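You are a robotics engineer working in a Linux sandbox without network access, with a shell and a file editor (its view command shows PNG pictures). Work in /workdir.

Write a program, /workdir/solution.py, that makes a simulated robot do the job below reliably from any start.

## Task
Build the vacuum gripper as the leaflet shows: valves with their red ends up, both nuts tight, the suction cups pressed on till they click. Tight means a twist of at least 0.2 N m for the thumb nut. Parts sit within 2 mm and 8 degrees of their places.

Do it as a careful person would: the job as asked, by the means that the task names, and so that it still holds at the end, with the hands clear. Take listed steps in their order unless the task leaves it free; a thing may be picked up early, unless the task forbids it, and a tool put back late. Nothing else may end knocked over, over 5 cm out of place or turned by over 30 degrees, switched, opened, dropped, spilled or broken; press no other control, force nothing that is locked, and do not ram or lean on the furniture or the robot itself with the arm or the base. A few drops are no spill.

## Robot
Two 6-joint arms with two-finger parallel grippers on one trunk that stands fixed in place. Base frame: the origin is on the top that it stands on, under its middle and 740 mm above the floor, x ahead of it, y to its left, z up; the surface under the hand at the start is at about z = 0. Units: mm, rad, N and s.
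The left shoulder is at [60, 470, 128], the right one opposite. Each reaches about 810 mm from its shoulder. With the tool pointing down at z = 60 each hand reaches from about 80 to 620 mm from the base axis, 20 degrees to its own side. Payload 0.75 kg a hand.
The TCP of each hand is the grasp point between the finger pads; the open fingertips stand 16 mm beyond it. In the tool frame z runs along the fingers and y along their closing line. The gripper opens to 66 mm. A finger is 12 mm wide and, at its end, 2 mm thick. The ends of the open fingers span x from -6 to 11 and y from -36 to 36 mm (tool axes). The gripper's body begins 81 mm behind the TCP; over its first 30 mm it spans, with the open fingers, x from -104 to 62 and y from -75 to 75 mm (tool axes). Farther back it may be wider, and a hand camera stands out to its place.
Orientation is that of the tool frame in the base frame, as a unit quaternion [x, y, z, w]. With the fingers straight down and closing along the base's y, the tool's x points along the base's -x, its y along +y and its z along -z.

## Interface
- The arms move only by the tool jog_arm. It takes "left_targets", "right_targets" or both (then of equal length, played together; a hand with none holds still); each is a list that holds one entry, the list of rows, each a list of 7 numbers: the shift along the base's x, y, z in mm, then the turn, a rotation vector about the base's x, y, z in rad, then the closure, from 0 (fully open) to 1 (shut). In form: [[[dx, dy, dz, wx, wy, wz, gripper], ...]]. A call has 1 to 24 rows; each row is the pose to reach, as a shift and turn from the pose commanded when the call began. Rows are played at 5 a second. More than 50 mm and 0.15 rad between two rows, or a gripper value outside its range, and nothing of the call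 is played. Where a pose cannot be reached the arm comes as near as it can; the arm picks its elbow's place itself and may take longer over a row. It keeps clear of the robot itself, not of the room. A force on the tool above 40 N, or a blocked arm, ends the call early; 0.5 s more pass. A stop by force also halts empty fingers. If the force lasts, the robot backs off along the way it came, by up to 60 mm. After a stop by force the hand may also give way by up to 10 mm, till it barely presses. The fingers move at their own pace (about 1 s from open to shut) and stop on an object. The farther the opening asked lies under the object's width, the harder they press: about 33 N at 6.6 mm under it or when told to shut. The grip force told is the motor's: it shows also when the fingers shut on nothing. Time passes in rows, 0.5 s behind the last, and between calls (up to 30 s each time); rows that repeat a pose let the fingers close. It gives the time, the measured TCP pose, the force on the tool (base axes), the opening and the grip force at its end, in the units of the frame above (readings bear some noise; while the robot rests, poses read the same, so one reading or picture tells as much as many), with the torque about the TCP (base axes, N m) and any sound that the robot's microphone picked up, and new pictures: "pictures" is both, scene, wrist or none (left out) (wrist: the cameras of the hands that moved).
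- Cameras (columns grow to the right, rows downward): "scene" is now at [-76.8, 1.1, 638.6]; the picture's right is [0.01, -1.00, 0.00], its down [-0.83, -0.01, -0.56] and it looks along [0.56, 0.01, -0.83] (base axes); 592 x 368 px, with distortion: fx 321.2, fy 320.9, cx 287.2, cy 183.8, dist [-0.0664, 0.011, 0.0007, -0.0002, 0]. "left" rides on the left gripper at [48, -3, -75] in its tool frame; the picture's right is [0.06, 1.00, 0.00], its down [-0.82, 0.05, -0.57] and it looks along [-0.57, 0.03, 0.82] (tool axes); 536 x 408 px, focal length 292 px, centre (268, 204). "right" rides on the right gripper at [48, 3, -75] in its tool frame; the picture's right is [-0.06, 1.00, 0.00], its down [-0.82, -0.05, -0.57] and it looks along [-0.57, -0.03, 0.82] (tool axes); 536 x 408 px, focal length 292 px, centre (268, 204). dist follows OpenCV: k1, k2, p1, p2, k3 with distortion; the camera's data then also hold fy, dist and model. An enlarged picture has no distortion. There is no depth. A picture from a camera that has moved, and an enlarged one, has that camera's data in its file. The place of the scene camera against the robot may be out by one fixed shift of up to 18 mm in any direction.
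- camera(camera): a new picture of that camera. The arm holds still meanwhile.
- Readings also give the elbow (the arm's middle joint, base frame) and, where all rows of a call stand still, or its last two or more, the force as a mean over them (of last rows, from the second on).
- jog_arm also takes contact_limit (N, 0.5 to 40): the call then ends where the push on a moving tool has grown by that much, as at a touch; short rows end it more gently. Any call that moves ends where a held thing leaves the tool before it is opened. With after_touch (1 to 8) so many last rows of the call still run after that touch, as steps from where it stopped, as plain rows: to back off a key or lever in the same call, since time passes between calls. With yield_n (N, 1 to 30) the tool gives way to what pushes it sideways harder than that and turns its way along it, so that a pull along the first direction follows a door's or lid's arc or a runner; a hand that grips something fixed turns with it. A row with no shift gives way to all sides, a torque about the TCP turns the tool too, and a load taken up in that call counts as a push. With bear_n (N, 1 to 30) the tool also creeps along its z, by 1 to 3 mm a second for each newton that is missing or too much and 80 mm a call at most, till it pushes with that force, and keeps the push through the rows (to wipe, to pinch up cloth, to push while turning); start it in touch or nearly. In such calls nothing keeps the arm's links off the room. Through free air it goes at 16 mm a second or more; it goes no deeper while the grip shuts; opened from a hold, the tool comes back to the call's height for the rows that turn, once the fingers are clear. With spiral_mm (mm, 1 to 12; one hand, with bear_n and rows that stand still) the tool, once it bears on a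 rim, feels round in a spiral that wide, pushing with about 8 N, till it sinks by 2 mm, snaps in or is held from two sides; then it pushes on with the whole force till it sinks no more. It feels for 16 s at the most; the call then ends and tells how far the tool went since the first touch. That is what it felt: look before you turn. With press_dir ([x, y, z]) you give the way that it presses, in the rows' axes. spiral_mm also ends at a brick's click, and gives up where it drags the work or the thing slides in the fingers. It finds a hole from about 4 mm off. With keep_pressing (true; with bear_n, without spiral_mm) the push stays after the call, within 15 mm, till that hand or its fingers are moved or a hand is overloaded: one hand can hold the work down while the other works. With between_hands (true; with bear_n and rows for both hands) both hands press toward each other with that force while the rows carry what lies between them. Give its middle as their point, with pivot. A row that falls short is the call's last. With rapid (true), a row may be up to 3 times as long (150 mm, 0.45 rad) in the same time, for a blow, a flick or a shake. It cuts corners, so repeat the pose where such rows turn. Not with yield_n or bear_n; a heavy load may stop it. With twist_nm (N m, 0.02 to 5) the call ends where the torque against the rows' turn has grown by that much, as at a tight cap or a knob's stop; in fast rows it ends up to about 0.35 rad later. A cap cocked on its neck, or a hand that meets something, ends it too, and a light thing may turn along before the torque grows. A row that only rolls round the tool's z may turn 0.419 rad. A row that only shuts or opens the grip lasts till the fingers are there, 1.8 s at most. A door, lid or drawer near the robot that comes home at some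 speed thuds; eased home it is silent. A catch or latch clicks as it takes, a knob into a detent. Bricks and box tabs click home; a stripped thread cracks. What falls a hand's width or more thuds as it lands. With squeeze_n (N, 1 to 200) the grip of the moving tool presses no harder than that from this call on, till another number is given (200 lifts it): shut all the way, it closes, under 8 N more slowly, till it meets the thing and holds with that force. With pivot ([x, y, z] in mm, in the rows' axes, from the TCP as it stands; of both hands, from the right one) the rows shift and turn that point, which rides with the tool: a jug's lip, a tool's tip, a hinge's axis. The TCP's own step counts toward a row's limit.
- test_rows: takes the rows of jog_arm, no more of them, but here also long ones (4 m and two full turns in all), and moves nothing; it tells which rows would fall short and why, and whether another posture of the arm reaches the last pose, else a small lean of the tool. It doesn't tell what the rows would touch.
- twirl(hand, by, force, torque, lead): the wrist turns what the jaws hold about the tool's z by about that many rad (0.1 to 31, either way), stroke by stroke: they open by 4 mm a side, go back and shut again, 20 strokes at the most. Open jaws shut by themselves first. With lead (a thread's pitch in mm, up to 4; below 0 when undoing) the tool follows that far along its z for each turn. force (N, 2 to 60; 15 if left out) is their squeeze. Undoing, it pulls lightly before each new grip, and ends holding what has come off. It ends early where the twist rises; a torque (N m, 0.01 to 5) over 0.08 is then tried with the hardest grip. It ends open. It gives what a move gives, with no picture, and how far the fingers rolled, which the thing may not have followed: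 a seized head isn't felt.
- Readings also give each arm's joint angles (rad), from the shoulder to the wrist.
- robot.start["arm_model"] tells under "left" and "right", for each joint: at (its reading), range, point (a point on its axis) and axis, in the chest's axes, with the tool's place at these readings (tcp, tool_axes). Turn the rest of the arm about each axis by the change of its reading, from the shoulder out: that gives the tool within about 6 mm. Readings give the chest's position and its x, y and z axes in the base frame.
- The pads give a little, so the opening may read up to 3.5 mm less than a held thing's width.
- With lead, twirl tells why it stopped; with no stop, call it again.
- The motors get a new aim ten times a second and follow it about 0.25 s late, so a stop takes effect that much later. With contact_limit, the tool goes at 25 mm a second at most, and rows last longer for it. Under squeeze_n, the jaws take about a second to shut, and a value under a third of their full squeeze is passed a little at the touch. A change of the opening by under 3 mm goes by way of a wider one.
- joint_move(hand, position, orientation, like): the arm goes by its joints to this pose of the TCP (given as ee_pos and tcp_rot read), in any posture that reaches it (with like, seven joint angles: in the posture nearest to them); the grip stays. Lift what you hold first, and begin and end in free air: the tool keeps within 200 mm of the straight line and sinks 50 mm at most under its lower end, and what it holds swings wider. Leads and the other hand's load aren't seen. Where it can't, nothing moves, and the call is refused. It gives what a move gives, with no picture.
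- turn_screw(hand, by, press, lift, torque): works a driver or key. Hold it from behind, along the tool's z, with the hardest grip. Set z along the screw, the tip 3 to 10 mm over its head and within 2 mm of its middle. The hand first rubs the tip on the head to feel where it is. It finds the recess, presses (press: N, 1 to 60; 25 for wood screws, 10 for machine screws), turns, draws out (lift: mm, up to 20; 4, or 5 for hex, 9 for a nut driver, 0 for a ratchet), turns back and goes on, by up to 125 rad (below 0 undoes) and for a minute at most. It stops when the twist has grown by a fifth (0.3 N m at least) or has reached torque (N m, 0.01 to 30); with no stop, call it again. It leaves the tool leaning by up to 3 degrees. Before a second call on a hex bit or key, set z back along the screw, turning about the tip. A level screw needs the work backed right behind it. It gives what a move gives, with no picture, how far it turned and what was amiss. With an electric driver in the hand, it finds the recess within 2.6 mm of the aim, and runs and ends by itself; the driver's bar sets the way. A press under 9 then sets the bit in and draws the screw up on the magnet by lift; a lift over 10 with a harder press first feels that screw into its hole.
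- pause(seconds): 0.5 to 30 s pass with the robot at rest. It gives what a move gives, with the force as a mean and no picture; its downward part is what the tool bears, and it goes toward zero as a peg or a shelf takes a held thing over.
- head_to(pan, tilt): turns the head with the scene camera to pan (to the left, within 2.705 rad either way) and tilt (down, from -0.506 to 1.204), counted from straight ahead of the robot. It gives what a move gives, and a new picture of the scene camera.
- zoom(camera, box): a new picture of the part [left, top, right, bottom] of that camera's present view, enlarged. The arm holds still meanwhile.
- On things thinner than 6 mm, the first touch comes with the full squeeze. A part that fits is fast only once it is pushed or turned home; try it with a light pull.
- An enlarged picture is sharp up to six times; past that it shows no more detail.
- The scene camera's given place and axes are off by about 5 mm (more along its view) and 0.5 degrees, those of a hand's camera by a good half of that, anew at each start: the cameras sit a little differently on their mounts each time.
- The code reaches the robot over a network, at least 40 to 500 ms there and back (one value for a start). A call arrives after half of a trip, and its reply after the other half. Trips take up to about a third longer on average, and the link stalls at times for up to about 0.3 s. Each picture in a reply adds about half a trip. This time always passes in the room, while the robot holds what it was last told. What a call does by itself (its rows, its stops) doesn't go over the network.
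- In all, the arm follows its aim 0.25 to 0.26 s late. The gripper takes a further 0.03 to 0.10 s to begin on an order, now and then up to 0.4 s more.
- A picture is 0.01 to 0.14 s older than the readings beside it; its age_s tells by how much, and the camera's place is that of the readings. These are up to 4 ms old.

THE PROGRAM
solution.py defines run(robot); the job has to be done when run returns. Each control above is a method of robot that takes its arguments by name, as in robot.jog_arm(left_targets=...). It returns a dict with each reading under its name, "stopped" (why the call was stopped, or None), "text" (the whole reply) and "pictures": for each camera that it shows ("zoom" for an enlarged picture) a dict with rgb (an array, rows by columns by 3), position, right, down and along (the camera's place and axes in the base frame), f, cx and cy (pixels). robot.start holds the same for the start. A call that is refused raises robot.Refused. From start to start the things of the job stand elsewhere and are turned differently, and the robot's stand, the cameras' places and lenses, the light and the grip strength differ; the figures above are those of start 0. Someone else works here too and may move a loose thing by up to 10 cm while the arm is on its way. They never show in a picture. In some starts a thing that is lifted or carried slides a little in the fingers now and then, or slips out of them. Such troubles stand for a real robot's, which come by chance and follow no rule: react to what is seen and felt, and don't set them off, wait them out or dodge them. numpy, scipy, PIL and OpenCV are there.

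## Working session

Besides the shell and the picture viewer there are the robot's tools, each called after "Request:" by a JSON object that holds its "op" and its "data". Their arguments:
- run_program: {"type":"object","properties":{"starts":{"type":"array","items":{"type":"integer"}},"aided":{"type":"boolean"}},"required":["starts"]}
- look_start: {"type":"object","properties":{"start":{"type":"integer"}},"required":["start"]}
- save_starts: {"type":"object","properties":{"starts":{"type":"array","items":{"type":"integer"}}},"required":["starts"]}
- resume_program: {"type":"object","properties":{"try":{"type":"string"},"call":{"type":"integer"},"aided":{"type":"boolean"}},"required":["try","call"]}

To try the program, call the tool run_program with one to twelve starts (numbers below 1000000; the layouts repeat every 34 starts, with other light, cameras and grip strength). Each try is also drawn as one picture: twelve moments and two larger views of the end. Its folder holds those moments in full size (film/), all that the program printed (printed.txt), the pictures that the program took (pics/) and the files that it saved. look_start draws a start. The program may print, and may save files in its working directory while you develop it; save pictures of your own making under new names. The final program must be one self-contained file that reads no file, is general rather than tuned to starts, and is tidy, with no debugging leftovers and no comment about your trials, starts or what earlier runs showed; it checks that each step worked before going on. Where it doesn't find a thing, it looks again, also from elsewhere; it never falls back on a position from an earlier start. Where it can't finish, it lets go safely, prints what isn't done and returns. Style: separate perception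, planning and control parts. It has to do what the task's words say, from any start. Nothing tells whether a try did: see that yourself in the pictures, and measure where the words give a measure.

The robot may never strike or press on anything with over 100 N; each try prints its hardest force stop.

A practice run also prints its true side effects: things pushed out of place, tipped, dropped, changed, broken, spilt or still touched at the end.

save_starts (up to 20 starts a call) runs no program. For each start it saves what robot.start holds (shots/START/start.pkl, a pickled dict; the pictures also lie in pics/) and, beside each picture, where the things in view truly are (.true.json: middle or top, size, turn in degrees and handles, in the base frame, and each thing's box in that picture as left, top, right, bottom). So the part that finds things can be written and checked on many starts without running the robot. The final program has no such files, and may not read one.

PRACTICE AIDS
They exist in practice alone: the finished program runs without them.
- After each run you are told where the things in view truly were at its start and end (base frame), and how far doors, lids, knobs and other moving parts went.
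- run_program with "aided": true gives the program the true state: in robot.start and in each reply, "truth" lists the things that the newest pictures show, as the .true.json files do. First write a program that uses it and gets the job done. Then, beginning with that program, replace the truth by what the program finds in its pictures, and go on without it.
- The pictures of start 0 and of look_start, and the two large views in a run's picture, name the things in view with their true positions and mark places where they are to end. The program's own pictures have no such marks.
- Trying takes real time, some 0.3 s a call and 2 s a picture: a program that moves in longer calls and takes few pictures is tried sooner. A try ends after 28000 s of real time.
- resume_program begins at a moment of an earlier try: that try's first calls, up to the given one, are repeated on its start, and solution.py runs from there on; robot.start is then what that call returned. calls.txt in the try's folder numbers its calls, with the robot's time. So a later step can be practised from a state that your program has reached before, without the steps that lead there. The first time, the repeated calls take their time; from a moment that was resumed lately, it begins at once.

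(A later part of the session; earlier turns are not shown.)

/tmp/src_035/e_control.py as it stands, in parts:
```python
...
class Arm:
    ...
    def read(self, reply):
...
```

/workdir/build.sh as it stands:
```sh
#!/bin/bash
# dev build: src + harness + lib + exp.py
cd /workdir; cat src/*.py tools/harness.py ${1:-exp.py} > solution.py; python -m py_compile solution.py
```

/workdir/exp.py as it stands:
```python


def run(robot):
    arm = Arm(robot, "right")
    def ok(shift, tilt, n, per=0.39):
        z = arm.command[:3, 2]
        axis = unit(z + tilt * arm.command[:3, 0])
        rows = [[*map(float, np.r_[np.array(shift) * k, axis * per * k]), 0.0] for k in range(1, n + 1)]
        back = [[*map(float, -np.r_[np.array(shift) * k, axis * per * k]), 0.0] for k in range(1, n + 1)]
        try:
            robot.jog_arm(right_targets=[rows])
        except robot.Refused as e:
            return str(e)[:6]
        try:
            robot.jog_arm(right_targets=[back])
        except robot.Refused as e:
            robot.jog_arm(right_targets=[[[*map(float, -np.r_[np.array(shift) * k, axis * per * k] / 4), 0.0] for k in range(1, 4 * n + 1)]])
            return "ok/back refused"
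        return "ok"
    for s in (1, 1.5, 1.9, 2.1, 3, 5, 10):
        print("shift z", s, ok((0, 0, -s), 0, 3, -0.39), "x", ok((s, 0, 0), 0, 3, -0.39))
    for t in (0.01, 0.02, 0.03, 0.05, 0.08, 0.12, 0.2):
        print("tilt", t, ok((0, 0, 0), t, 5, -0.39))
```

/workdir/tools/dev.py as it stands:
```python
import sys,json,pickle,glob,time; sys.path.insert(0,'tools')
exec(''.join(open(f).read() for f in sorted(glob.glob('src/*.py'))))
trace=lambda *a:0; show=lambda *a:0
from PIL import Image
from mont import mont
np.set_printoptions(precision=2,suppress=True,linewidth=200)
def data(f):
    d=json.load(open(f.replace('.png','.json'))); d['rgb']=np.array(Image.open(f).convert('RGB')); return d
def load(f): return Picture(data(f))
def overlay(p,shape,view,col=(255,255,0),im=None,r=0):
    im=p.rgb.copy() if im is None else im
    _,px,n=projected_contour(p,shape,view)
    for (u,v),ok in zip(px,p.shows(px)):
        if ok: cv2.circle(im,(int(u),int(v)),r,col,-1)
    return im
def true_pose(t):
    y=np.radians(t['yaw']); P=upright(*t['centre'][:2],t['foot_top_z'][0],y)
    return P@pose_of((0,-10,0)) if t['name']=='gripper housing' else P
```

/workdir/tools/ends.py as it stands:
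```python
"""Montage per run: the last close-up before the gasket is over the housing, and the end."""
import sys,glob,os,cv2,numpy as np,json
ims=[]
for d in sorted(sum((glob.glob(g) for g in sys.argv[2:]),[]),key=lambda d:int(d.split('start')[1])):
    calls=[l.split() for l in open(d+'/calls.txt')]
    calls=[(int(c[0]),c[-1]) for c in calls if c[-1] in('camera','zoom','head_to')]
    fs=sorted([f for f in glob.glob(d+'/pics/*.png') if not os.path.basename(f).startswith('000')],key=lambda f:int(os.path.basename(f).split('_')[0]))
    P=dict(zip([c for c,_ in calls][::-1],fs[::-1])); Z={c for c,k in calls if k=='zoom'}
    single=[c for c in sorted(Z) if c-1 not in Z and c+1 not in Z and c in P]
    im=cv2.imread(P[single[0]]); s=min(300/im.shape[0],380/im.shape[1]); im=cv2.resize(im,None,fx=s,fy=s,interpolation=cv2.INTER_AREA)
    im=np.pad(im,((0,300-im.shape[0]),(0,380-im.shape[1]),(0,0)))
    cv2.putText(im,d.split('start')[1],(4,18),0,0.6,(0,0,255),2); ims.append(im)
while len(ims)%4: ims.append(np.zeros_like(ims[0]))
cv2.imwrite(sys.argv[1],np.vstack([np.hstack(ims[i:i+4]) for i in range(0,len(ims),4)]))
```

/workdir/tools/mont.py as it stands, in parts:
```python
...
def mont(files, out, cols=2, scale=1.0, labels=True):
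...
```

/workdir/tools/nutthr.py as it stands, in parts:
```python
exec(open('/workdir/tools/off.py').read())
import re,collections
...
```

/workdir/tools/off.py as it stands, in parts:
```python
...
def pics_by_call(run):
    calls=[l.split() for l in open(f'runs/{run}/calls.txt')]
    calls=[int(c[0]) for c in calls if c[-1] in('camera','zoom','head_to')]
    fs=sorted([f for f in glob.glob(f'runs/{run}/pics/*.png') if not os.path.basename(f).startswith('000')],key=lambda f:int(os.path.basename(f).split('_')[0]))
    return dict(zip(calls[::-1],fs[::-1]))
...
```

Request:
{"op": "run_program", "data": {"starts": [20,21,22,23,24,25,26,27,28,29,30,31]}}

```text
start 20: the program ran to its end; ended at 863 s after 585 calls; force stops 0; side effects: none; picture: runs/035_start20/film.png
truly, at the start (base frame, mm): gripper housing middle [226.0, 50.0, 24.0], turned 13.0 degrees; check valve middle [454.0, 324.0, 11.0], turned 34.0 degrees; check valve middle [441.0, -86.0, 11.0], turned -155.0 degrees; check valve middle [359.0, 195.0, 11.0], turned 102.0 degrees; check valve middle [462.0, 115.0, 11.0], turned -12.0 degrees; check valve middle [416.0, 156.0, 11.0], turned -20.0 degrees; check valve middle [377.0, 506.0, 11.0], turned -39.0 degrees; filter cartridge middle [435.0, 268.0, 11.0], turned 164.0 degrees; ejector cartridge middle [488.0, 165.0, 11.0], turned -116.0 degrees; fiber gasket middle [235.0, 389.0, 16.0], turned -110.0 degrees; cup plate middle [168.0, -294.0, 23.0], turned -173.0 degrees; thumb nut middle [404.0, 220.0, 10.0], turned 2.0 degrees; thumb nut middle [371.0, -114.0, 10.0], turned 6.0 degrees; large suction cup middle [450.0, 59.0, 18.0], turned -77.0 degrees; large suction cup middle [336.0, -260.0, 18.0], turned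 -100.0 degrees; large suction cup middle [489.0, -229.0, 18.0], turned 35.0 degrees
truly, at the end (base frame, mm): gripper housing middle [225.0, 50.0, 24.0], turned 13.0 degrees; fiber gasket middle [226.0, 40.0, 32.0], turned -167.0 degrees; cup plate middle [226.0, 40.0, 45.0], turned 13.0 degrees; thumb nut middle [329.0, 64.0, 49.0], turned 113.0 degrees; thumb nut middle [125.0, 17.0, 49.0], turned 122.0 degrees; large suction cup middle [285.0, 86.0, 60.0], turned -94.0 degrees; large suction cup middle [167.0, -7.0, 60.0], turned -58.0 degrees; large suction cup middle [153.0, 56.0, 60.0], turned 78.0 degrees; large suction cup middle [300.0, 24.0, 60.0], turned -154.0 degrees; small suction cup middle [233.0, 8.0, 58.0], turned 70.0 degrees; small suction cup middle [219.0, 71.0, 58.0], turned -85.0 degrees; gasket rest middle [235.0, 389.0, 7.0], turned -110.0 degrees; plate rest middle [237.0, -230.0, 7.0], turned -93.0 degrees
A nut is tightened with 0.30 N m.
A nut is tightened with 0.37 N m.
The gripper is built.

start 21: the program ran to its end; ended at 813 s after 634 calls; force stops 0; side effects: none; picture: runs/035_start21/film.png
truly, at the start (base frame, mm): gripper housing middle [249.0, 63.0, 24.0], turned 4.0 degrees; check valve middle [540.0, 178.0, 11.0], turned 61.0 degrees; check valve middle [489.0, 325.0, 11.0], turned -76.0 degrees; check valve middle [479.0, 399.0, 11.0], turned 153.0 degrees; check valve middle [305.0, 178.0, 11.0], turned -153.0 degrees; check valve middle [367.0, 445.0, 11.0], turned -10.0 degrees; check valve middle [460.0, 515.0, 11.0], turned -126.0 degrees; filter cartridge middle [437.0, 421.0, 11.0], turned -73.0 degrees; ejector cartridge middle [437.0, 158.0, 11.0], turned 148.0 degrees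; fiber gasket middle [265.0, 382.0, 16.0], turned -89.0 degrees; cup plate middle [284.0, -377.0, 24.0], turned -69.0 degrees; thumb nut middle [353.0, 193.0, 10.0], turned -27.0 degrees; thumb nut middle [407.0, 222.0, 10.0], turned 67.0 degrees; large suction cup middle [489.0, -80.0, 18.0], turned -56.0 degrees; large suction cup middle [341.0, -87.0, 18.0], turned -160.0 degrees; large suction cup middle [519.0, 14.0, 18.0], turned -85.0 degrees
truly, at the end (base frame, mm): gripper housing middle [247.0, 64.0, 24.0], turned 4.0 degrees; fiber gasket middle [248.0, 54.0, 32.0], turned -176.0 degrees; cup plate middle [247.0, 54.0, 45.0], turned 4.0 degrees; thumb nut middle [353.0, 61.0, 49.0], turned 88.0 degrees; thumb nut middle [143.0, 47.0, 49.0], turned 153.0 degrees; large suction cup middle [181.0, 18.0, 60.0], turned -22.0 degrees; large suction cup middle [177.0, 82.0, 60.0], turned -126.0 degrees; large suction cup middle [313.0, 90.0, 60.0], turned -92.0 degrees; large suction cup middle [317.0, 26.0, 60.0], turned -132.0 degrees; small suction cup middle [249.0, 22.0, 58.0], turned 6.0 degrees; small suction cup middle [245.0, 86.0, 58.0], turned -90.0 degrees; gasket rest middle [265.0, 382.0, 7.0], turned -89.0 degrees; plate rest middle [214.0, -281.0, 7.0], turned -90.0 degrees
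Setback: the valve isn't in its place
A nut is tightened with 0.31 N m.
A nut is tightened with 0.32 N m.
The gripper is built.

start 22: the program ran to its end; ended at 1036 s after 699 calls; force stops 0; side effects: none; picture: runs/035_start22/film.png
truly, at the start (base frame, mm): gripper housing middle [194.0, 26.0, 24.0], turned -162.0 degrees; check valve middle [415.0, 34.0, 11.0], turned -82.0 degrees; check valve middle [109.0, 252.0, 11.0], turned -3.0 degrees; check valve middle [176.0, 310.0, 11.0], turned 172.0 degrees; check valve middle [485.0, 418.0, 11.0], turned -18.0 degrees; check valve middle [480.0, 50.0, 11.0], turned -76.0 degrees; check valve middle [431.0, 259.0, 11.0], turned 123.0 degrees; filter cartridge middle [385.0, 275.0, 11.0], turned 16.0 degrees; ejector cartridge middle [115.0, 206.0, 11.0], turned -160.0 degrees; fiber gasket middle [285.0, 345.0, 16.0], turned -90.0 degrees; cup plate middle [97.0, -220.0, 24.0], turned -92.0 degrees; thumb nut middle [494.0, 6.0, 10.0], turned -84.0 degrees; thumb nut middle [440.0, 102.0, 10.0], turned 103.0 degrees; large suction cup middle [389.0, -296.0, 18.0], turned -174.0 degrees; large suction cup middle [347.0, 181.0, 18.0], turned 138.0 degrees; large suction cup middle [412.0, -55.0, 18.0], turned 174.0 degrees
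truly, at the end (base frame, mm): gripper housing middle [194.0, 24.0, 24.0], turned -163.0 degrees; fiber gasket middle [191.0, 33.0, 32.0], turned -163.0 degrees; cup plate middle [191.0, 33.0, 45.0], turned -163.0 degrees; thumb nut middle [91.0, 3.0, 49.0], turned -5.0 degrees; thumb nut middle [292.0, 65.0, 49.0], turned -148.0 degrees; large suction cup middle [265.0, 23.0, 60.0], turned -142.0 degrees; large suction cup middle [246.0, 84.0, 60.0], turned 111.0 degrees; large suction cup middle [116.0, 43.0, 60.0], turned -154.0 degrees; large suction cup middle [136.0, -18.0, 60.0], turned 26.0 degrees; small suction cup middle [181.0, 63.0, 58.0], turned -10.0 degrees; small suction cup middle [200.0, 2.0, 58.0], turned -123.0 degrees; gasket rest middle [285.0, 345.0, 7.0], turned -90.0 degrees; plate rest middle [165.0, -205.0, 7.0], turned -98.0 degrees
A nut is tightened with 0.31 N m.
A nut is tightened with 0.32 N m.
The gripper is built.

start 23: the program ran to its end; ended at 781 s after 590 calls; force stops 0; side effects: none; picture: runs/035_start23/film.png
truly, at the start (base frame, mm): gripper housing middle [236.0, 69.0, 24.0], turned 58.0 degrees; check valve middle [394.0, 319.0, 11.0], turned 105.0 degrees; check valve middle [414.0, 429.0, 11.0], turned -88.0 degrees; check valve middle [378.0, 505.0, 11.0], turned -10.0 degrees; check valve middle [490.0, 400.0, 11.0], turned 141.0 degrees; check valve middle [448.0, 275.0, 11.0], turned 163.0 degrees; check valve middle [438.0, 35.0, 11.0], turned -67.0 degrees; filter cartridge middle [425.0, 380.0, 11.0], turned 33.0 degrees; ejector cartridge middle [485.0, 337.0, 11.0], turned 139.0 degrees; fiber gasket middle [253.0, 363.0, 16.0], turned -109.0 degrees; cup plate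 middle [177.0, -225.0, 25.0], turned 101.0 degrees; thumb nut middle [365.0, -155.0, 10.0], turned 14.0 degrees; thumb nut middle [457.0, 130.0, 10.0], turned -94.0 degrees; large suction cup middle [470.0, -117.0, 18.0], turned -152.0 degrees; large suction cup middle [400.0, -88.0, 18.0], turned 92.0 degrees; large suction cup middle [358.0, -281.0, 18.0], turned 107.0 degrees
truly, at the end (base frame, mm): gripper housing middle [238.0, 70.0, 24.0], turned 58.0 degrees; fiber gasket middle [248.0, 64.0, 32.0], turned -122.0 degrees; cup plate middle [248.0, 65.0, 45.0], turned 58.0 degrees; thumb nut middle [191.0, -25.0, 49.0], turned 179.0 degrees; thumb nut middle [302.0, 153.0, 49.0], turned 28.0 degrees; large suction cup middle [311.0, 105.0, 60.0], turned -123.0 degrees; large suction cup middle [257.0, 139.0, 60.0], turned 119.0 degrees; large suction cup middle [239.0, -10.0, 60.0], turned 134.0 degrees; large suction cup middle [185.0, 24.0, 60.0], turned -54.0 degrees; small suction cup middle [221.0, 81.0, 58.0], turned 116.0 degrees; small suction cup middle [275.0, 48.0, 58.0], turned 45.0 degrees; gasket rest middle [253.0, 363.0, 7.0], turned -109.0 degrees; plate rest middle [231.0, -219.0, 7.0], turned -87.0 degrees
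A nut is tightened with 0.32 N m.
A nut is tightened with 0.31 N m.
The gripper is built.

start 24: the program ran to its end; ended at 927 s after 598 calls; force stops 0; side effects: none; picture: runs/035_start24/film.png
truly, at the start (base frame, mm): gripper housing middle [288.0, 56.0, 24.0], turned -91.0 degrees; check valve middle [190.0, 10.0, 11.0], turned -120.0 degrees; check valve middle [451.0, 95.0, 11.0], turned 146.0 degrees; check valve middle [374.0, 230.0, 11.0], turned 128.0 degrees; check valve middle [149.0, 159.0, 11.0], turned -53.0 degrees; check valve middle [414.0, 447.0, 11.0], turned 167.0 degrees; check valve middle [413.0, 70.0, 11.0], turned -9.0 degrees; filter cartridge middle [391.0, 349.0, 11.0], turned -64.0 degrees; ejector cartridge middle [382.0, 398.0, 11.0], turned -117.0 degrees; fiber gasket middle [280.0, 341.0, 16.0], turned -89.0 degrees; cup plate middle [210.0, -248.0, 26.0], turned 72.0 degrees; thumb nut middle [425.0, 163.0, 10.0], turned -98.0 degrees; thumb nut middle [425.0, 18.0, 10.0], turned 0.0 degrees; large suction cup middle [509.0, -117.0, 18.0], turned 21.0 degrees; large suction cup middle [551.0, -303.0, 18.0], turned 44.0 degrees; large suction cup middle [438.0, -319.0, 18.0], turned 178.0 degrees
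truly, at the end (base frame, mm): gripper housing middle [288.0, 54.0, 24.0], turned -91.0 degrees; fiber gasket middle [279.0, 54.0, 32.0], turned -91.0 degrees; cup plate middle [278.0, 53.0, 45.0], turned -91.0 degrees; thumb nut middle [280.0, 159.0, 49.0], turned 36.0 degrees; thumb nut middle [276.0, -51.0, 49.0], turned 122.0 degrees; large suction cup middle [247.0, 122.0, 60.0], turned 77.0 degrees; large suction cup middle [309.0, -15.0, 60.0], turned 89.0 degrees; large suction cup middle [245.0, -14.0, 60.0], turned -129.0 degrees; large suction cup middle [311.0, 121.0, 60.0], turned 22.0 degrees; small suction cup middle [310.0, 53.0, 58.0], turned -143.0 degrees; small suction cup middle [246.0, 54.0, 58.0], turned 146.0 degrees; gasket rest middle [280.0, 341.0, 7.0], turned -89.0 degrees; plate rest middle [263.0, -248.0, 7.0], turned -95.0 degrees
A nut is tightened with 0.33 N m.
A nut is tightened with 0.36 N m.
The gripper is built.

start 25: the program ran to its end; ended at 920 s after 660 calls; force stops 0; side effects: none; picture: runs/035_start25/film.png
truly, at the start (base frame, mm): gripper housing middle [194.0, -52.0, 24.0], turned -128.0 degrees; check valve middle [198.0, 144.0, 11.0], turned 154.0 degrees; check valve middle [122.0, 220.0, 11.0], turned -47.0 degrees; check valve middle [410.0, 132.0, 11.0], turned 127.0 degrees; check valve middle [352.0, -150.0, 11.0], turned 82.0 degrees; check valve middle [396.0, -35.0, 11.0], turned -128.0 degrees; check valve middle [389.0, 168.0, 11.0], turned -104.0 degrees; filter cartridge middle [480.0, 311.0, 11.0], turned -95.0 degrees; ejector cartridge middle [423.0, 273.0, 11.0], turned 134.0 degrees; fiber gasket middle [295.0, 289.0, 16.0], turned -88.0 degrees; cup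 plate middle [237.0, -404.0, 26.0], turned -93.0 degrees; thumb nut middle [496.0, -10.0, 10.0], turned -80.0 degrees; thumb nut middle [418.0, 70.0, 10.0], turned -157.0 degrees; large suction cup middle [472.0, -215.0, 18.0], turned 27.0 degrees; large suction cup middle [476.0, -128.0, 18.0], turned 90.0 degrees; large suction cup middle [543.0, -364.0, 18.0], turned -28.0 degrees
truly, at the end (base frame, mm): gripper housing middle [193.0, -52.0, 24.0], turned -128.0 degrees; fiber gasket middle [186.0, -45.0, 32.0], turned -128.0 degrees; cup plate middle [185.0, -45.0, 45.0], turned 52.0 degrees; thumb nut middle [121.0, -128.0, 49.0], turned 91.0 degrees; thumb nut middle [250.0, 37.0, 49.0], turned -27.0 degrees; large suction cup middle [118.0, -79.0, 60.0], turned 79.0 degrees; large suction cup middle [202.0, 28.0, 60.0], turned 111.0 degrees; large suction cup middle [169.0, -118.0, 60.0], turned 25.0 degrees; large suction cup middle [252.0, -11.0, 60.0], turned -104.0 degrees; small suction cup middle [160.0, -25.0, 58.0], turned 103.0 degrees; small suction cup middle [210.0, -64.0, 58.0], turned 116.0 degrees; plate rest middle [287.0, -377.0, 7.0], turned -105.0 degrees; gasket rest middle [295.0, 289.0, 7.0], turned -88.0 degrees
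Setback: the left arm was stopped: stopped in row 1 (left hand): the held thing left the tool; the commanded pose is now the measured one
Setback: the valve has slipped out of the left hand
A nut is tightened with 0.33 N m.
A nut is tightened with 0.43 N m.
The gripper is built.

start 26: the program ran to its end; ended at 780 s after 619 calls; force stops 0; side effects: none; picture: runs/035_start26/film.png
truly, at the start (base frame, mm): gripper housing middle [290.0, 60.0, 24.0], turned -90.0 degrees; check valve middle [391.0, 424.0, 11.0], turned -45.0 degrees; check valve middle [493.0, 37.0, 11.0], turned -3.0 degrees; check valve middle [280.0, 208.0, 11.0], turned 60.0 degrees; check valve middle [397.0, 245.0, 11.0], turned -83.0 degrees; check valve middle [496.0, 364.0, 11.0], turned 6.0 degrees; check valve middle [133.0, 81.0, 11.0], turned 100.0 degrees; filter cartridge middle [491.0, 201.0, 11.0], turned -19.0 degrees; ejector cartridge middle [402.0, 144.0, 11.0], turned -90.0 degrees; fiber gasket middle [276.0, 376.0, 16.0], turned -87.0 degrees; cup plate middle [158.0, -208.0, 21.0], turned -150.0 degrees; thumb nut middle [457.0, 104.0, 10.0], turned 34.0 degrees; thumb nut middle [170.0, 175.0, 10.0], turned 45.0 degrees; large suction cup middle [431.0, -332.0, 18.0], turned 34.0 degrees; large suction cup middle [498.0, -45.0, 18.0], turned 153.0 degrees; large suction cup middle [590.0, -231.0, 18.0], turned 118.0 degrees
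truly, at the end (base frame, mm): gripper housing middle [289.0, 59.0, 24.0], turned -91.0 degrees; fiber gasket middle [278.0, 59.0, 32.0], turned -91.0 degrees; cup plate middle [279.0, 59.0, 45.0], turned 89.0 degrees; thumb nut middle [280.0, 164.0, 49.0], turned 167.0 degrees; thumb nut middle [277.0, -46.0, 49.0], turned 150.0 degrees; large suction cup middle [246.0, -9.0, 60.0], turned 78.0 degrees; large suction cup middle [310.0, -10.0, 60.0], turned 167.0 degrees; large suction cup middle [248.0, 127.0, 60.0], turned 162.0 degrees; large suction cup middle [312.0, 126.0, 60.0], turned -7.0 degrees; small suction cup middle [247.0, 59.0, 58.0], turned 51.0 degrees; small suction cup middle [311.0, 58.0, 58.0], turned 123.0 degrees; gasket rest middle [276.0, 376.0, 7.0], turned -87.0 degrees; plate rest middle [268.0, -242.0, 7.0], turned -81.0 degrees
Setback: the left arm was stopped: stopped in row 9 (left hand): the held thing left the tool; the commanded pose is now the measured one
Setback: the valve has slipped out of the left hand
A nut is tightened with 0.32 N m.
A nut is tightened with 0.34 N m.
The gripper is built.

start 27: the program ran to its end; ended at 821 s after 630 calls; force stops 0; side effects: none; picture: runs/035_start27/film.png
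truly, at the start (base frame, mm): gripper housing middle [233.0, -102.0, 24.0], turned 4.0 degrees; check valve middle [487.0, 70.0, 11.0], turned -19.0 degrees; check valve middle [377.0, 21.0, 11.0], turned 5.0 degrees; check valve middle [308.0, 398.0, 11.0], turned 127.0 degrees; check valve middle [400.0, 78.0, 11.0], turned 21.0 degrees; check valve middle [465.0, -6.0, 11.0], turned -88.0 degrees; check valve middle [517.0, 176.0, 11.0], turned -20.0 degrees; filter cartridge middle [454.0, 216.0, 11.0], turned -66.0 degrees; ejector cartridge middle [411.0, 383.0, 11.0], turned 150.0 degrees; fiber gasket middle [251.0, 132.0, 16.0], turned -103.0 degrees; cup plate middle [179.0, -300.0, 17.0], turned 157.0 degrees; thumb nut middle [517.0, 299.0, 10.0], turned 112.0 degrees; thumb nut middle [417.0, -47.0, 10.0], turned 76.0 degrees; large suction cup middle [438.0, -137.0, 18.0], turned 89.0 degrees; large suction cup middle [425.0, -242.0, 18.0], turned 97.0 degrees; large suction cup middle [499.0, -287.0, 18.0], turned -22.0 degrees
truly, at the end (base frame, mm): gripper housing middle [232.0, -102.0, 24.0], turned 4.0 degrees; fiber gasket middle [232.0, -112.0, 32.0], turned -176.0 degrees; cup plate middle [232.0, -112.0, 45.0], turned -176.0 degrees; thumb nut middle [337.0, -105.0, 49.0], turned -176.0 degrees; thumb nut middle [128.0, -120.0, 49.0], turned -64.0 degrees; large suction cup middle [162.0, -85.0, 60.0], turned 123.0 degrees; large suction cup middle [297.0, -76.0, 60.0], turned 130.0 degrees; large suction cup middle [302.0, -140.0, 60.0], turned -18.0 degrees; large suction cup middle [166.0, -149.0, 60.0], turned 130.0 degrees; small suction cup middle [230.0, -81.0, 58.0], turned -108.0 degrees; small suction cup middle [234.0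, -144.0, 58.0], turned -27.0 degrees; plate rest middle [240.0, -313.0, 7.0], turned -120.0 degrees; gasket rest middle [251.0, 132.0, 7.0], turned -103.0 degrees
Setback: the right arm was stopped: stopped in row 2 (right hand): the held thing left the tool; the commanded pose is now the measured one
Setback: the cup plate has slipped out of the right hand
A nut is tightened with 0.32 N m.
A nut is tightened with 0.33 N m.
The gripper is built.

start 28: the program ran to its end; ended at 867 s after 572 calls; force stops 0; side effects: none; picture: runs/035_start28/film.png
truly, at the start (base frame, mm): gripper housing middle [185.0, -99.0, 24.0], turned -105.0 degrees; check valve middle [505.0, 194.0, 11.0], turned -79.0 degrees; check valve middle [353.0, 95.0, 11.0], turned -122.0 degrees; check valve middle [251.0, 144.0, 11.0], turned -169.0 degrees; check valve middle [598.0, 205.0, 11.0], turned -160.0 degrees; check valve middle [319.0, 300.0, 11.0], turned 84.0 degrees; check valve middle [458.0, 288.0, 11.0], turned -128.0 degrees; filter cartridge middle [335.0, 180.0, 11.0], turned 83.0 degrees; ejector cartridge middle [433.0, 44.0, 11.0], turned 93.0 degrees; fiber gasket middle [104.0, 212.0, 16.0], turned -104.0 degrees; cup plate middle [257.0, -390.0, 26.0], turned -97.0 degrees; thumb nut middle [347.0, -32.0, 10.0], turned 73.0 degrees; thumb nut middle [485.0, -349.0, 10.0], turned -159.0 degrees; large suction cup middle [453.0, -233.0, 18.0], turned -2.0 degrees; large suction cup middle [438.0, -60.0, 18.0], turned -75.0 degrees; large suction cup middle [21.0, -212.0, 18.0], turned 52.0 degrees
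truly, at the end (base frame, mm): gripper housing middle [184.0, -99.0, 24.0], turned -105.0 degrees; check valve middle [187.0, -170.0, 17.0], turned -157.0 degrees; check valve middle [223.0, -38.0, 17.0], turned 84.0 degrees; check valve middle [144.0, -88.0, 17.0], turned -143.0 degrees; filter cartridge middle [184.0, -60.0, 17.0], turned 69.0 degrees; ejector cartridge middle [164.0, -133.0, 17.0], turned 75.0 degrees; fiber gasket middle [174.0, -97.0, 32.0], turned -105.0 degrees; cup plate middle [174.0, -96.0, 45.0], turned -105.0 degrees; thumb nut middle [202.0, 5.0, 49.0], turned -130.0 degrees; thumb nut middle [147.0, -198.0, 49.0], turned 56.0 degrees; large suction cup middle [223.0, -39.0, 60.0], turned 28.0 degrees; large suction cup middle [161.0, -22.0, 60.0], turned -45.0 degrees; large suction cup middle [125.0, -153.0, 60.0], turned 22.0 degrees; large suction cup middle [187.0, -170.0, 60.0], turned 67.0 degrees; small suction cup middle [143.0, -87.0, 58.0], turned 144.0 degrees; small suction cup middle [205.0, -104.0, 58.0], turned 155.0 degrees
A nut is tightened with 0.30 N m.
A nut is tightened with 0.36 N m.
The gripper is built.

start 29: the program ran to its end; ended at 827 s after 639 calls; force stops 0; side effects: none; picture: runs/035_start29/film.png
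truly, at the start (base frame, mm): gripper housing middle [207.0, 42.0, 24.0], turned -12.0 degrees; check valve middle [413.0, 404.0, 11.0], turned -146.0 degrees; check valve middle [432.0, 250.0, 11.0], turned 150.0 degrees; check valve middle [498.0, 372.0, 11.0], turned -159.0 degrees; check valve middle [424.0, 182.0, 11.0], turned 99.0 degrees; check valve middle [575.0, 338.0, 11.0], turned -57.0 degrees; check valve middle [420.0, 291.0, 11.0], turned -54.0 degrees; filter cartridge middle [390.0, 501.0, 11.0], turned 31.0 degrees; ejector cartridge middle [340.0, 516.0, 11.0], turned 178.0 degrees; fiber gasket middle [267.0, 284.0, 16.0], turned -111.0 degrees; cup plate middle [131.0, -239.0, 16.0], turned -17.0 degrees; thumb nut middle [529.0, 325.0, 10.0], turned -158.0 degrees; thumb nut middle [505.0, -81.0, 10.0], turned 54.0 degrees; large suction cup middle [320.0, -205.0, 18.0], turned -28.0 degrees; large suction cup middle [432.0, -288.0, 18.0], turned 137.0 degrees; large suction cup middle [474.0, 109.0, 18.0], turned -10.0 degrees
truly, at the end (base frame, mm): gripper housing middle [221.0, 64.0, 24.0], turned -20.0 degrees; fiber gasket middle [218.0, 55.0, 32.0], turned 160.0 degrees; cup plate middle [219.0, 55.0, 45.0], turned -20.0 degrees; thumb nut middle [316.0, 19.0, 49.0], turned -94.0 degrees; thumb nut middle [119.0, 92.0, 49.0], turned -173.0 degrees; large suction cup middle [272.0, 1.0, 60.0], turned -3.0 degrees; large suction cup middle [144.0, 48.0, 60.0], turned -168.0 degrees; large suction cup middle [166.0, 108.0, 60.0], turned -45.0 degrees; large suction cup middle [294.0, 62.0, 60.0], turned -31.0 degrees; small suction cup middle [230.0, 85.0, 58.0], turned -110.0 degrees; small suction cup middle [208.0, 25.0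, 58.0], turned 32.0 degrees; gasket rest middle [267.0, 284.0, 7.0], turned -111.0 degrees; plate rest middle [195.0, -258.0, 7.0], turned -100.0 degrees
Setback: a nut hasn't gone down its stud
A nut is tightened with 0.31 N m.
A nut is tightened with 0.34 N m.
The gripper is built.

start 30: the program ran to its end; ended at 858 s after 623 calls; force stops 0; side effects: none; picture: runs/035_start30/film.png
truly, at the start (base frame, mm): gripper housing middle [258.0, -51.0, 24.0], turned -101.0 degrees; check valve middle [443.0, 248.0, 11.0], turned 104.0 degrees; check valve middle [412.0, -72.0, 11.0], turned -34.0 degrees; check valve middle [383.0, 70.0, 11.0], turned -60.0 degrees; check valve middle [472.0, -50.0, 11.0], turned 68.0 degrees; check valve middle [525.0, 389.0, 11.0], turned -129.0 degrees; check valve middle [494.0, 308.0, 11.0], turned 125.0 degrees; filter cartridge middle [448.0, 172.0, 11.0], turned -51.0 degrees; ejector cartridge middle [430.0, 62.0, 11.0], turned 122.0 degrees; fiber gasket middle [322.0, 220.0, 16.0], turned -88.0 degrees; cup plate middle [245.0, -351.0, 26.0], turned -88.0 degrees; thumb nut middle [489.0, 247.0, 10.0], turned -133.0 degrees; thumb nut middle [510.0, -273.0, 10.0], turned 53.0 degrees; large suction cup middle [469.0, -361.0, 18.0], turned 97.0 degrees; large suction cup middle [402.0, -376.0, 18.0], turned 138.0 degrees; large suction cup middle [411.0, -202.0, 18.0], turned -94.0 degrees
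truly, at the end (base frame, mm): gripper housing middle [257.0, -49.0, 24.0], turned -100.0 degrees; fiber gasket middle [248.0, -47.0, 32.0], turned -101.0 degrees; cup plate middle [248.0, -46.0, 45.0], turned -100.0 degrees; thumb nut middle [267.0, 57.0, 49.0], turned -10.0 degrees; thumb nut middle [229.0, -150.0, 49.0], turned -88.0 degrees; large suction cup middle [292.0, 15.0, 60.0], turned 146.0 degrees; large suction cup middle [205.0, -107.0, 60.0], turned -173.0 degrees; large suction cup middle [268.0, -119.0, 60.0], turned -105.0 degrees; large suction cup middle [229.0, 26.0, 60.0], turned -145.0 degrees; small suction cup middle [280.0, -52.0, 58.0], turned 104.0 degrees; small suction cup middle [217.0, -41.0, 58.0], turned -150.0 degrees; plate rest middle [245.0, -351.0, 7.0], turned -88.0 degrees; gasket rest middle [322.0, 220.0, 7.0], turned -88.0 degrees
Setback: the left arm was stopped: stopped in row 9 (left hand): the held thing left the tool; the commanded pose is now the measured one
Setback: the filter has slipped out of the left hand
A nut is tightened with 0.34 N m.
A nut is tightened with 0.32 N m.
The gripper is built.

start 31: the program ran to its end; ended at 875 s after 655 calls; force stops 0; side effects: none; picture: runs/035_start31/film.png
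truly, at the start (base frame, mm): gripper housing middle [273.0, 99.0, 24.0], turned 89.0 degrees; check valve middle [111.0, 200.0, 11.0], turned -36.0 degrees; check valve middle [466.0, 438.0, 11.0], turned -164.0 degrees; check valve middle [457.0, 129.0, 11.0], turned -45.0 degrees; check valve middle [376.0, 245.0, 11.0], turned -80.0 degrees; check valve middle [414.0, 106.0, 11.0], turned 40.0 degrees; check valve middle [37.0, 301.0, 11.0], turned 38.0 degrees; filter cartridge middle [415.0, 504.0, 11.0], turned -151.0 degrees; ejector cartridge middle [422.0, 323.0, 11.0], turned -71.0 degrees; fiber gasket middle [243.0, 394.0, 16.0], turned -94.0 degrees; cup plate middle [223.0, -297.0, 26.0], turned -178.0 degrees; thumb nut middle [371.0, 372.0, 10.0], turned -100.0 degrees; thumb nut middle [63.0, -82.0, 10.0], turned -79.0 degrees; large suction cup middle [420.0, 52.0, 18.0], turned -64.0 degrees; large suction cup middle [560.0, -136.0, 18.0], turned 155.0 degrees; large suction cup middle [390.0, -235.0, 18.0], turned -6.0 degrees
truly, at the end (base frame, mm): gripper housing middle [272.0, 98.0, 24.0], turned 88.0 degrees; fiber gasket middle [283.0, 97.0, 32.0], turned -92.0 degrees; cup plate middle [282.0, 97.0, 45.0], turned 88.0 degrees; thumb nut middle [286.0, 202.0, 49.0], turned 7.0 degrees; thumb nut middle [279.0, -7.0, 49.0], turned 86.0 degrees; large suction cup middle [316.0, 164.0, 60.0], turned -50.0 degrees; large suction cup middle [312.0, 28.0, 60.0], turned 136.0 degrees; large suction cup middle [253.0, 166.0, 60.0], turned 52.0 degrees; large suction cup middle [248.0, 30.0, 60.0], turned 158.0 degrees; small suction cup middle [314.0, 96.0, 58.0], turned 127.0 degrees; small suction cup middle [250.0, 98.0, 58.0], turned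 -32.0 degrees; gasket rest middle [243.0, 394.0, 7.0], turned -94.0 degrees; plate rest middle [274.0, -219.0, 7.0], turned -104.0 degrees; parts carton middle [637.0, -440.0, 32.0], turned -87.0 degrees; parts bin middle [625.0, -440.0, 38.0], turned -89.0 degrees; parts carton middle [637.0, 540.0, 32.0], turned -90.0 degrees
A nut is tightened with 0.39 N m.
A nut is tightened with 0.31 N m.
Setback: the right arm was stopped: stopped in row 2 (right hand): the held thing left the tool; the commanded pose is now the measured one
The gripper is built.
```

```bash
cd /workdir; python tools/ends.py v/a.png 'runs/035*'; head -3 runs/035_start29/calls.txt; ls runs/035_start29/film
```

```text
1 1.1 s head_to
2 3.9 s jog_arm
3 7.5 s jog_arm
00_0s.png
01_39s.png
02_69s.png
03_112s.png
04_145s.png
05_205s.png
06_259s.png
07_357s.png
08_442s.png
09_611s.png
10_714s.png
11_827s.png
```

View /workdir/v/a.png

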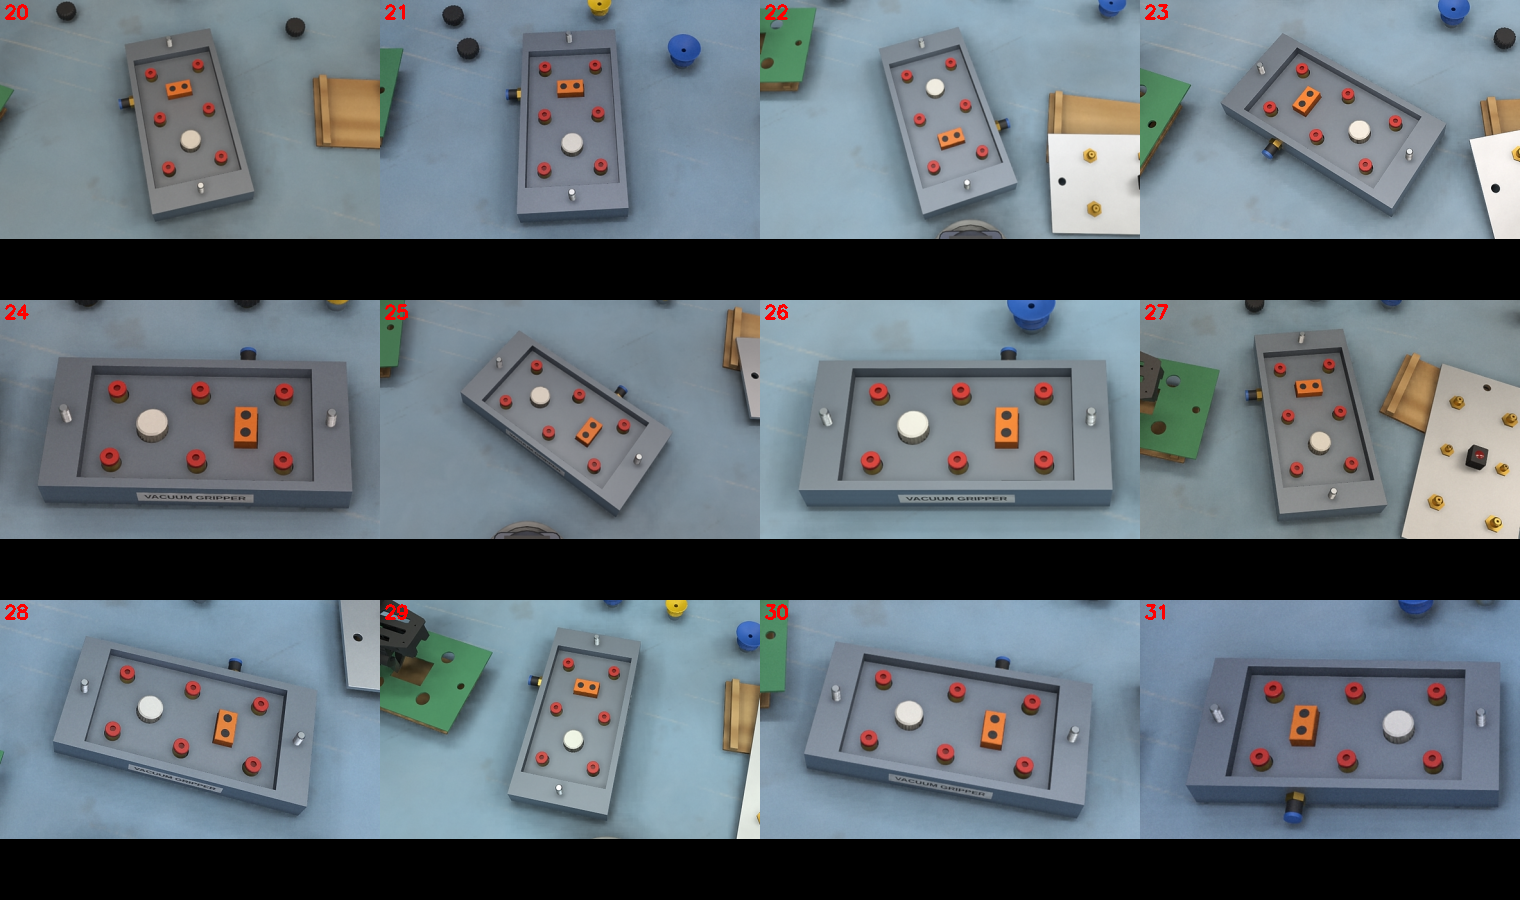

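View /workdir/runs/035_start29/film.png

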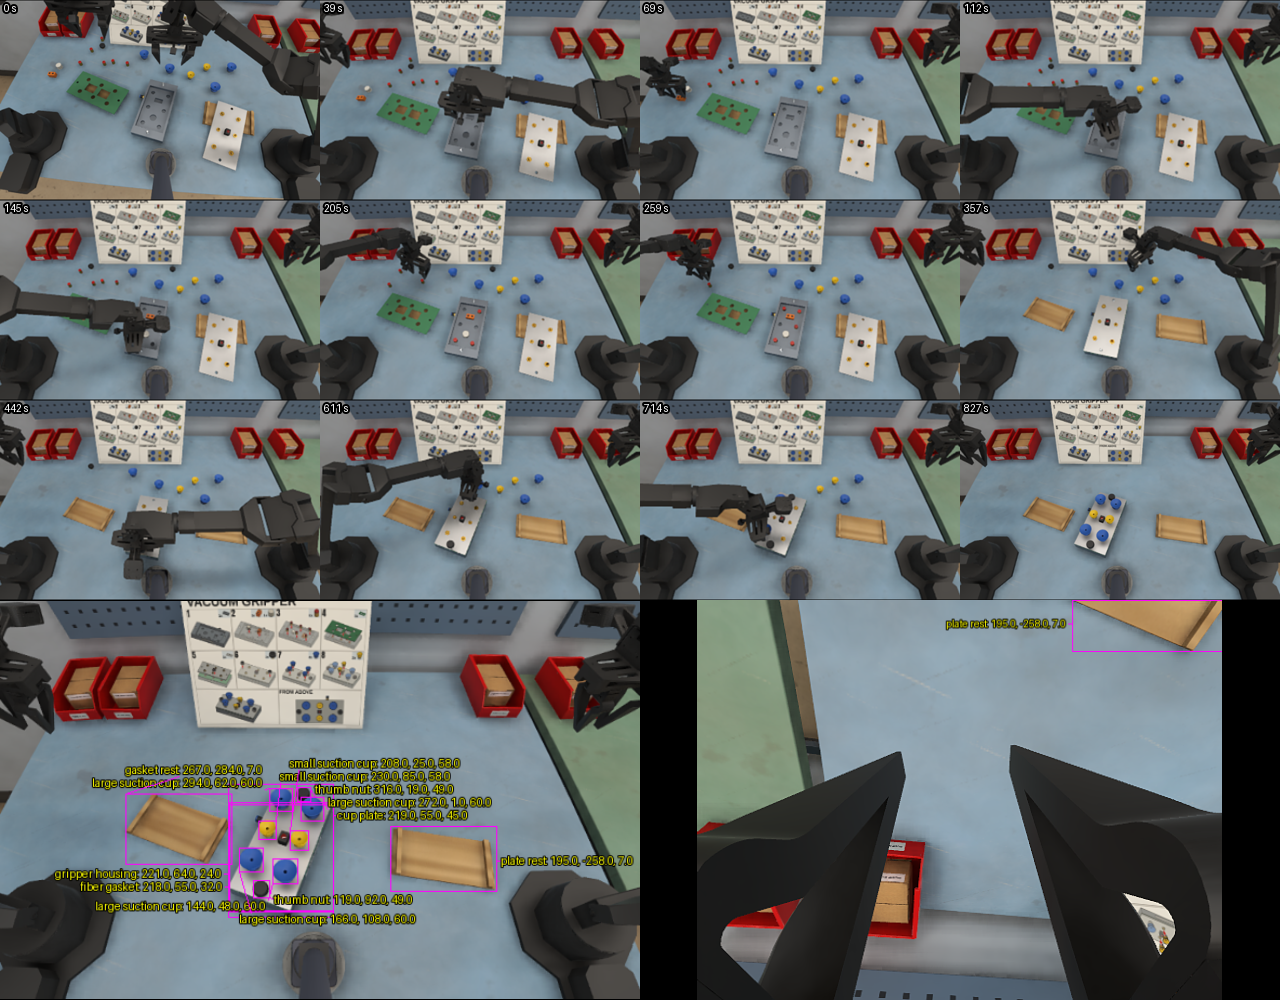

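```bash
cd /workdir; awk '$2>368 && $2<560 {printf "%s:%.0f%s ", $1,$2,($NF=="jog_arm"?"":"["$NF"]")}' runs/035_start29/calls.txt; echo; cat > /tmp/p29.py <<'E'
exec(open('/workdir/tools/off.py').read())
run=sys.argv[1]; t0,t1=float(sys.argv[2]),float(sys.argv[3])
P=pics_by_call(run); T={int(l.split()[0]):float(l.split()[1]) for l in open(f'runs/{run}/calls.txt')}
ims=[]
for c in sorted(P):
    if t0<T[c]<t1 and 'zoom' not in P[c]:
        im=cv2.imread(P[c])[...,::-1].copy(); cv2.putText(im,'%d %.0fs'%(c,T[c]),(5,25),0,0.9,(255,0,0),2); ims.append(im)
mont(ims,'v/a.png',4,0.7)
E
sed -i 's/^run=sys/import sys\nrun=sys/' /tmp/p29.py; python /tmp/p29.py 035_start29 368 560
```

```text
301:369 302:373 303:374[camera] 304:374 305:375 306:376 307:377 308:378 309:379 310:380 311:381 312:384 313:384[camera] 314:385 315:386 316:387 317:388 318:389 319:390 320:391 321:391 322:392 323:397 324:397[camera] 325:398 326:399 327:400 328:401 329:402 330:402 331:404 332:404 333:406 334:407 335:408 336:408 337:411 338:412 339:413 340:414 341:414 342:417 343:418 344:419 345:423 346:424 347:426 348:427 349:430 350:431 351:434 352:435 353:438 354:439 355:442 356:443 357:447 358:448 359:450 360:452 361:454 362:455 363:458 364:460 365:463 366:464 367:466 368:468 369:471 370:472 371:474 372:476 373:480 374:480 375:483 376:485 377:488 378:489 379:492 380:492 381:494 382:494 383:495 384:496 385:498 386:500 387:501 388:505 389:509 390:509[zoom] 391:509[zoom] 392:509[zoom] 393:509[zoom] 394:514 395:514[camera] 396:517 397:517[camera] 398:519 399:520 400:521 401:522 402:523 403:524 404:525 405:526 406:527 407:528 408:529 409:529 410:531 411:532 412:533 413:534 414:535 415:536 416:537 417:538 418:539 419:540 420:540 421:541 422:542 423:543 424:544 425:544 426:545 427:546 428:547 429:547[camera] 430:553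 431:553[camera] 432:554 433:555 434:556 435:557 436:558 437:558 438:559 
```

View /workdir/v/a.png

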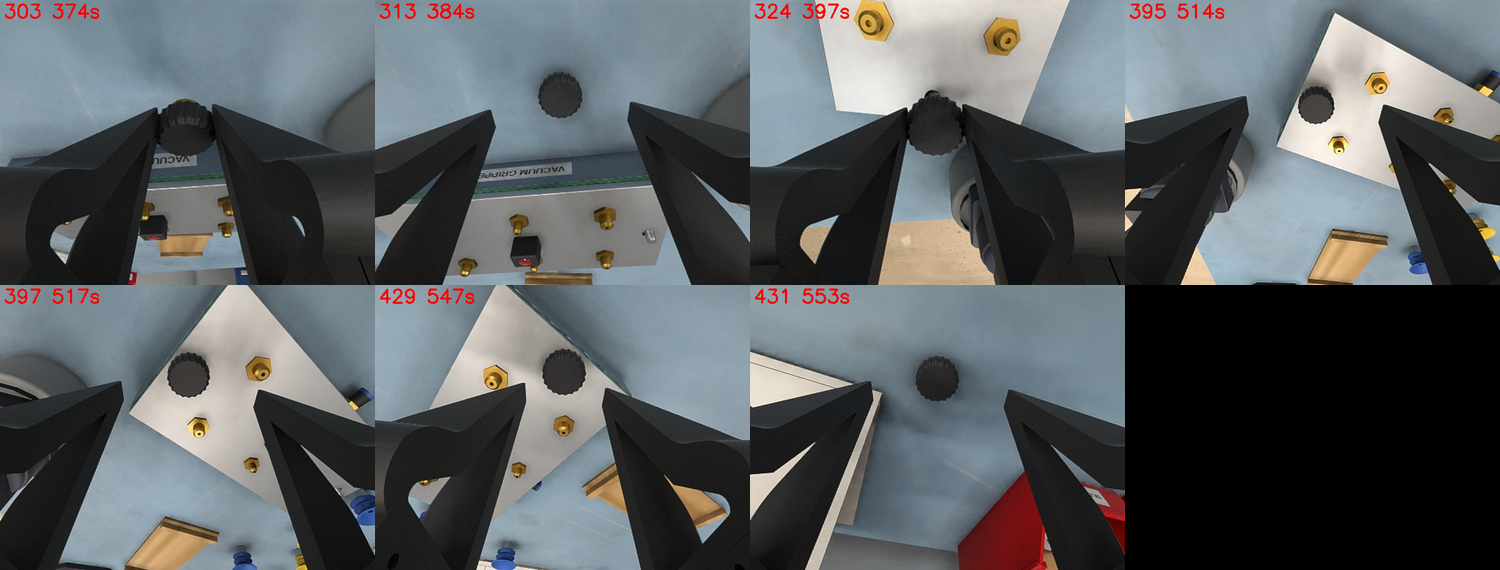

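```bash
cd /workdir; ./build.sh tools/exp_full.py; cat tools/exp_full.py | head -20
```

```text
def run(robot):
    job = Assembler(Counting(robot))
    try:
        job.run()
    except Exception:
        trace("CRASH", traceback.format_exc())
        raise
    trace("END", job.undone(), "cpu", time.process_time())
```

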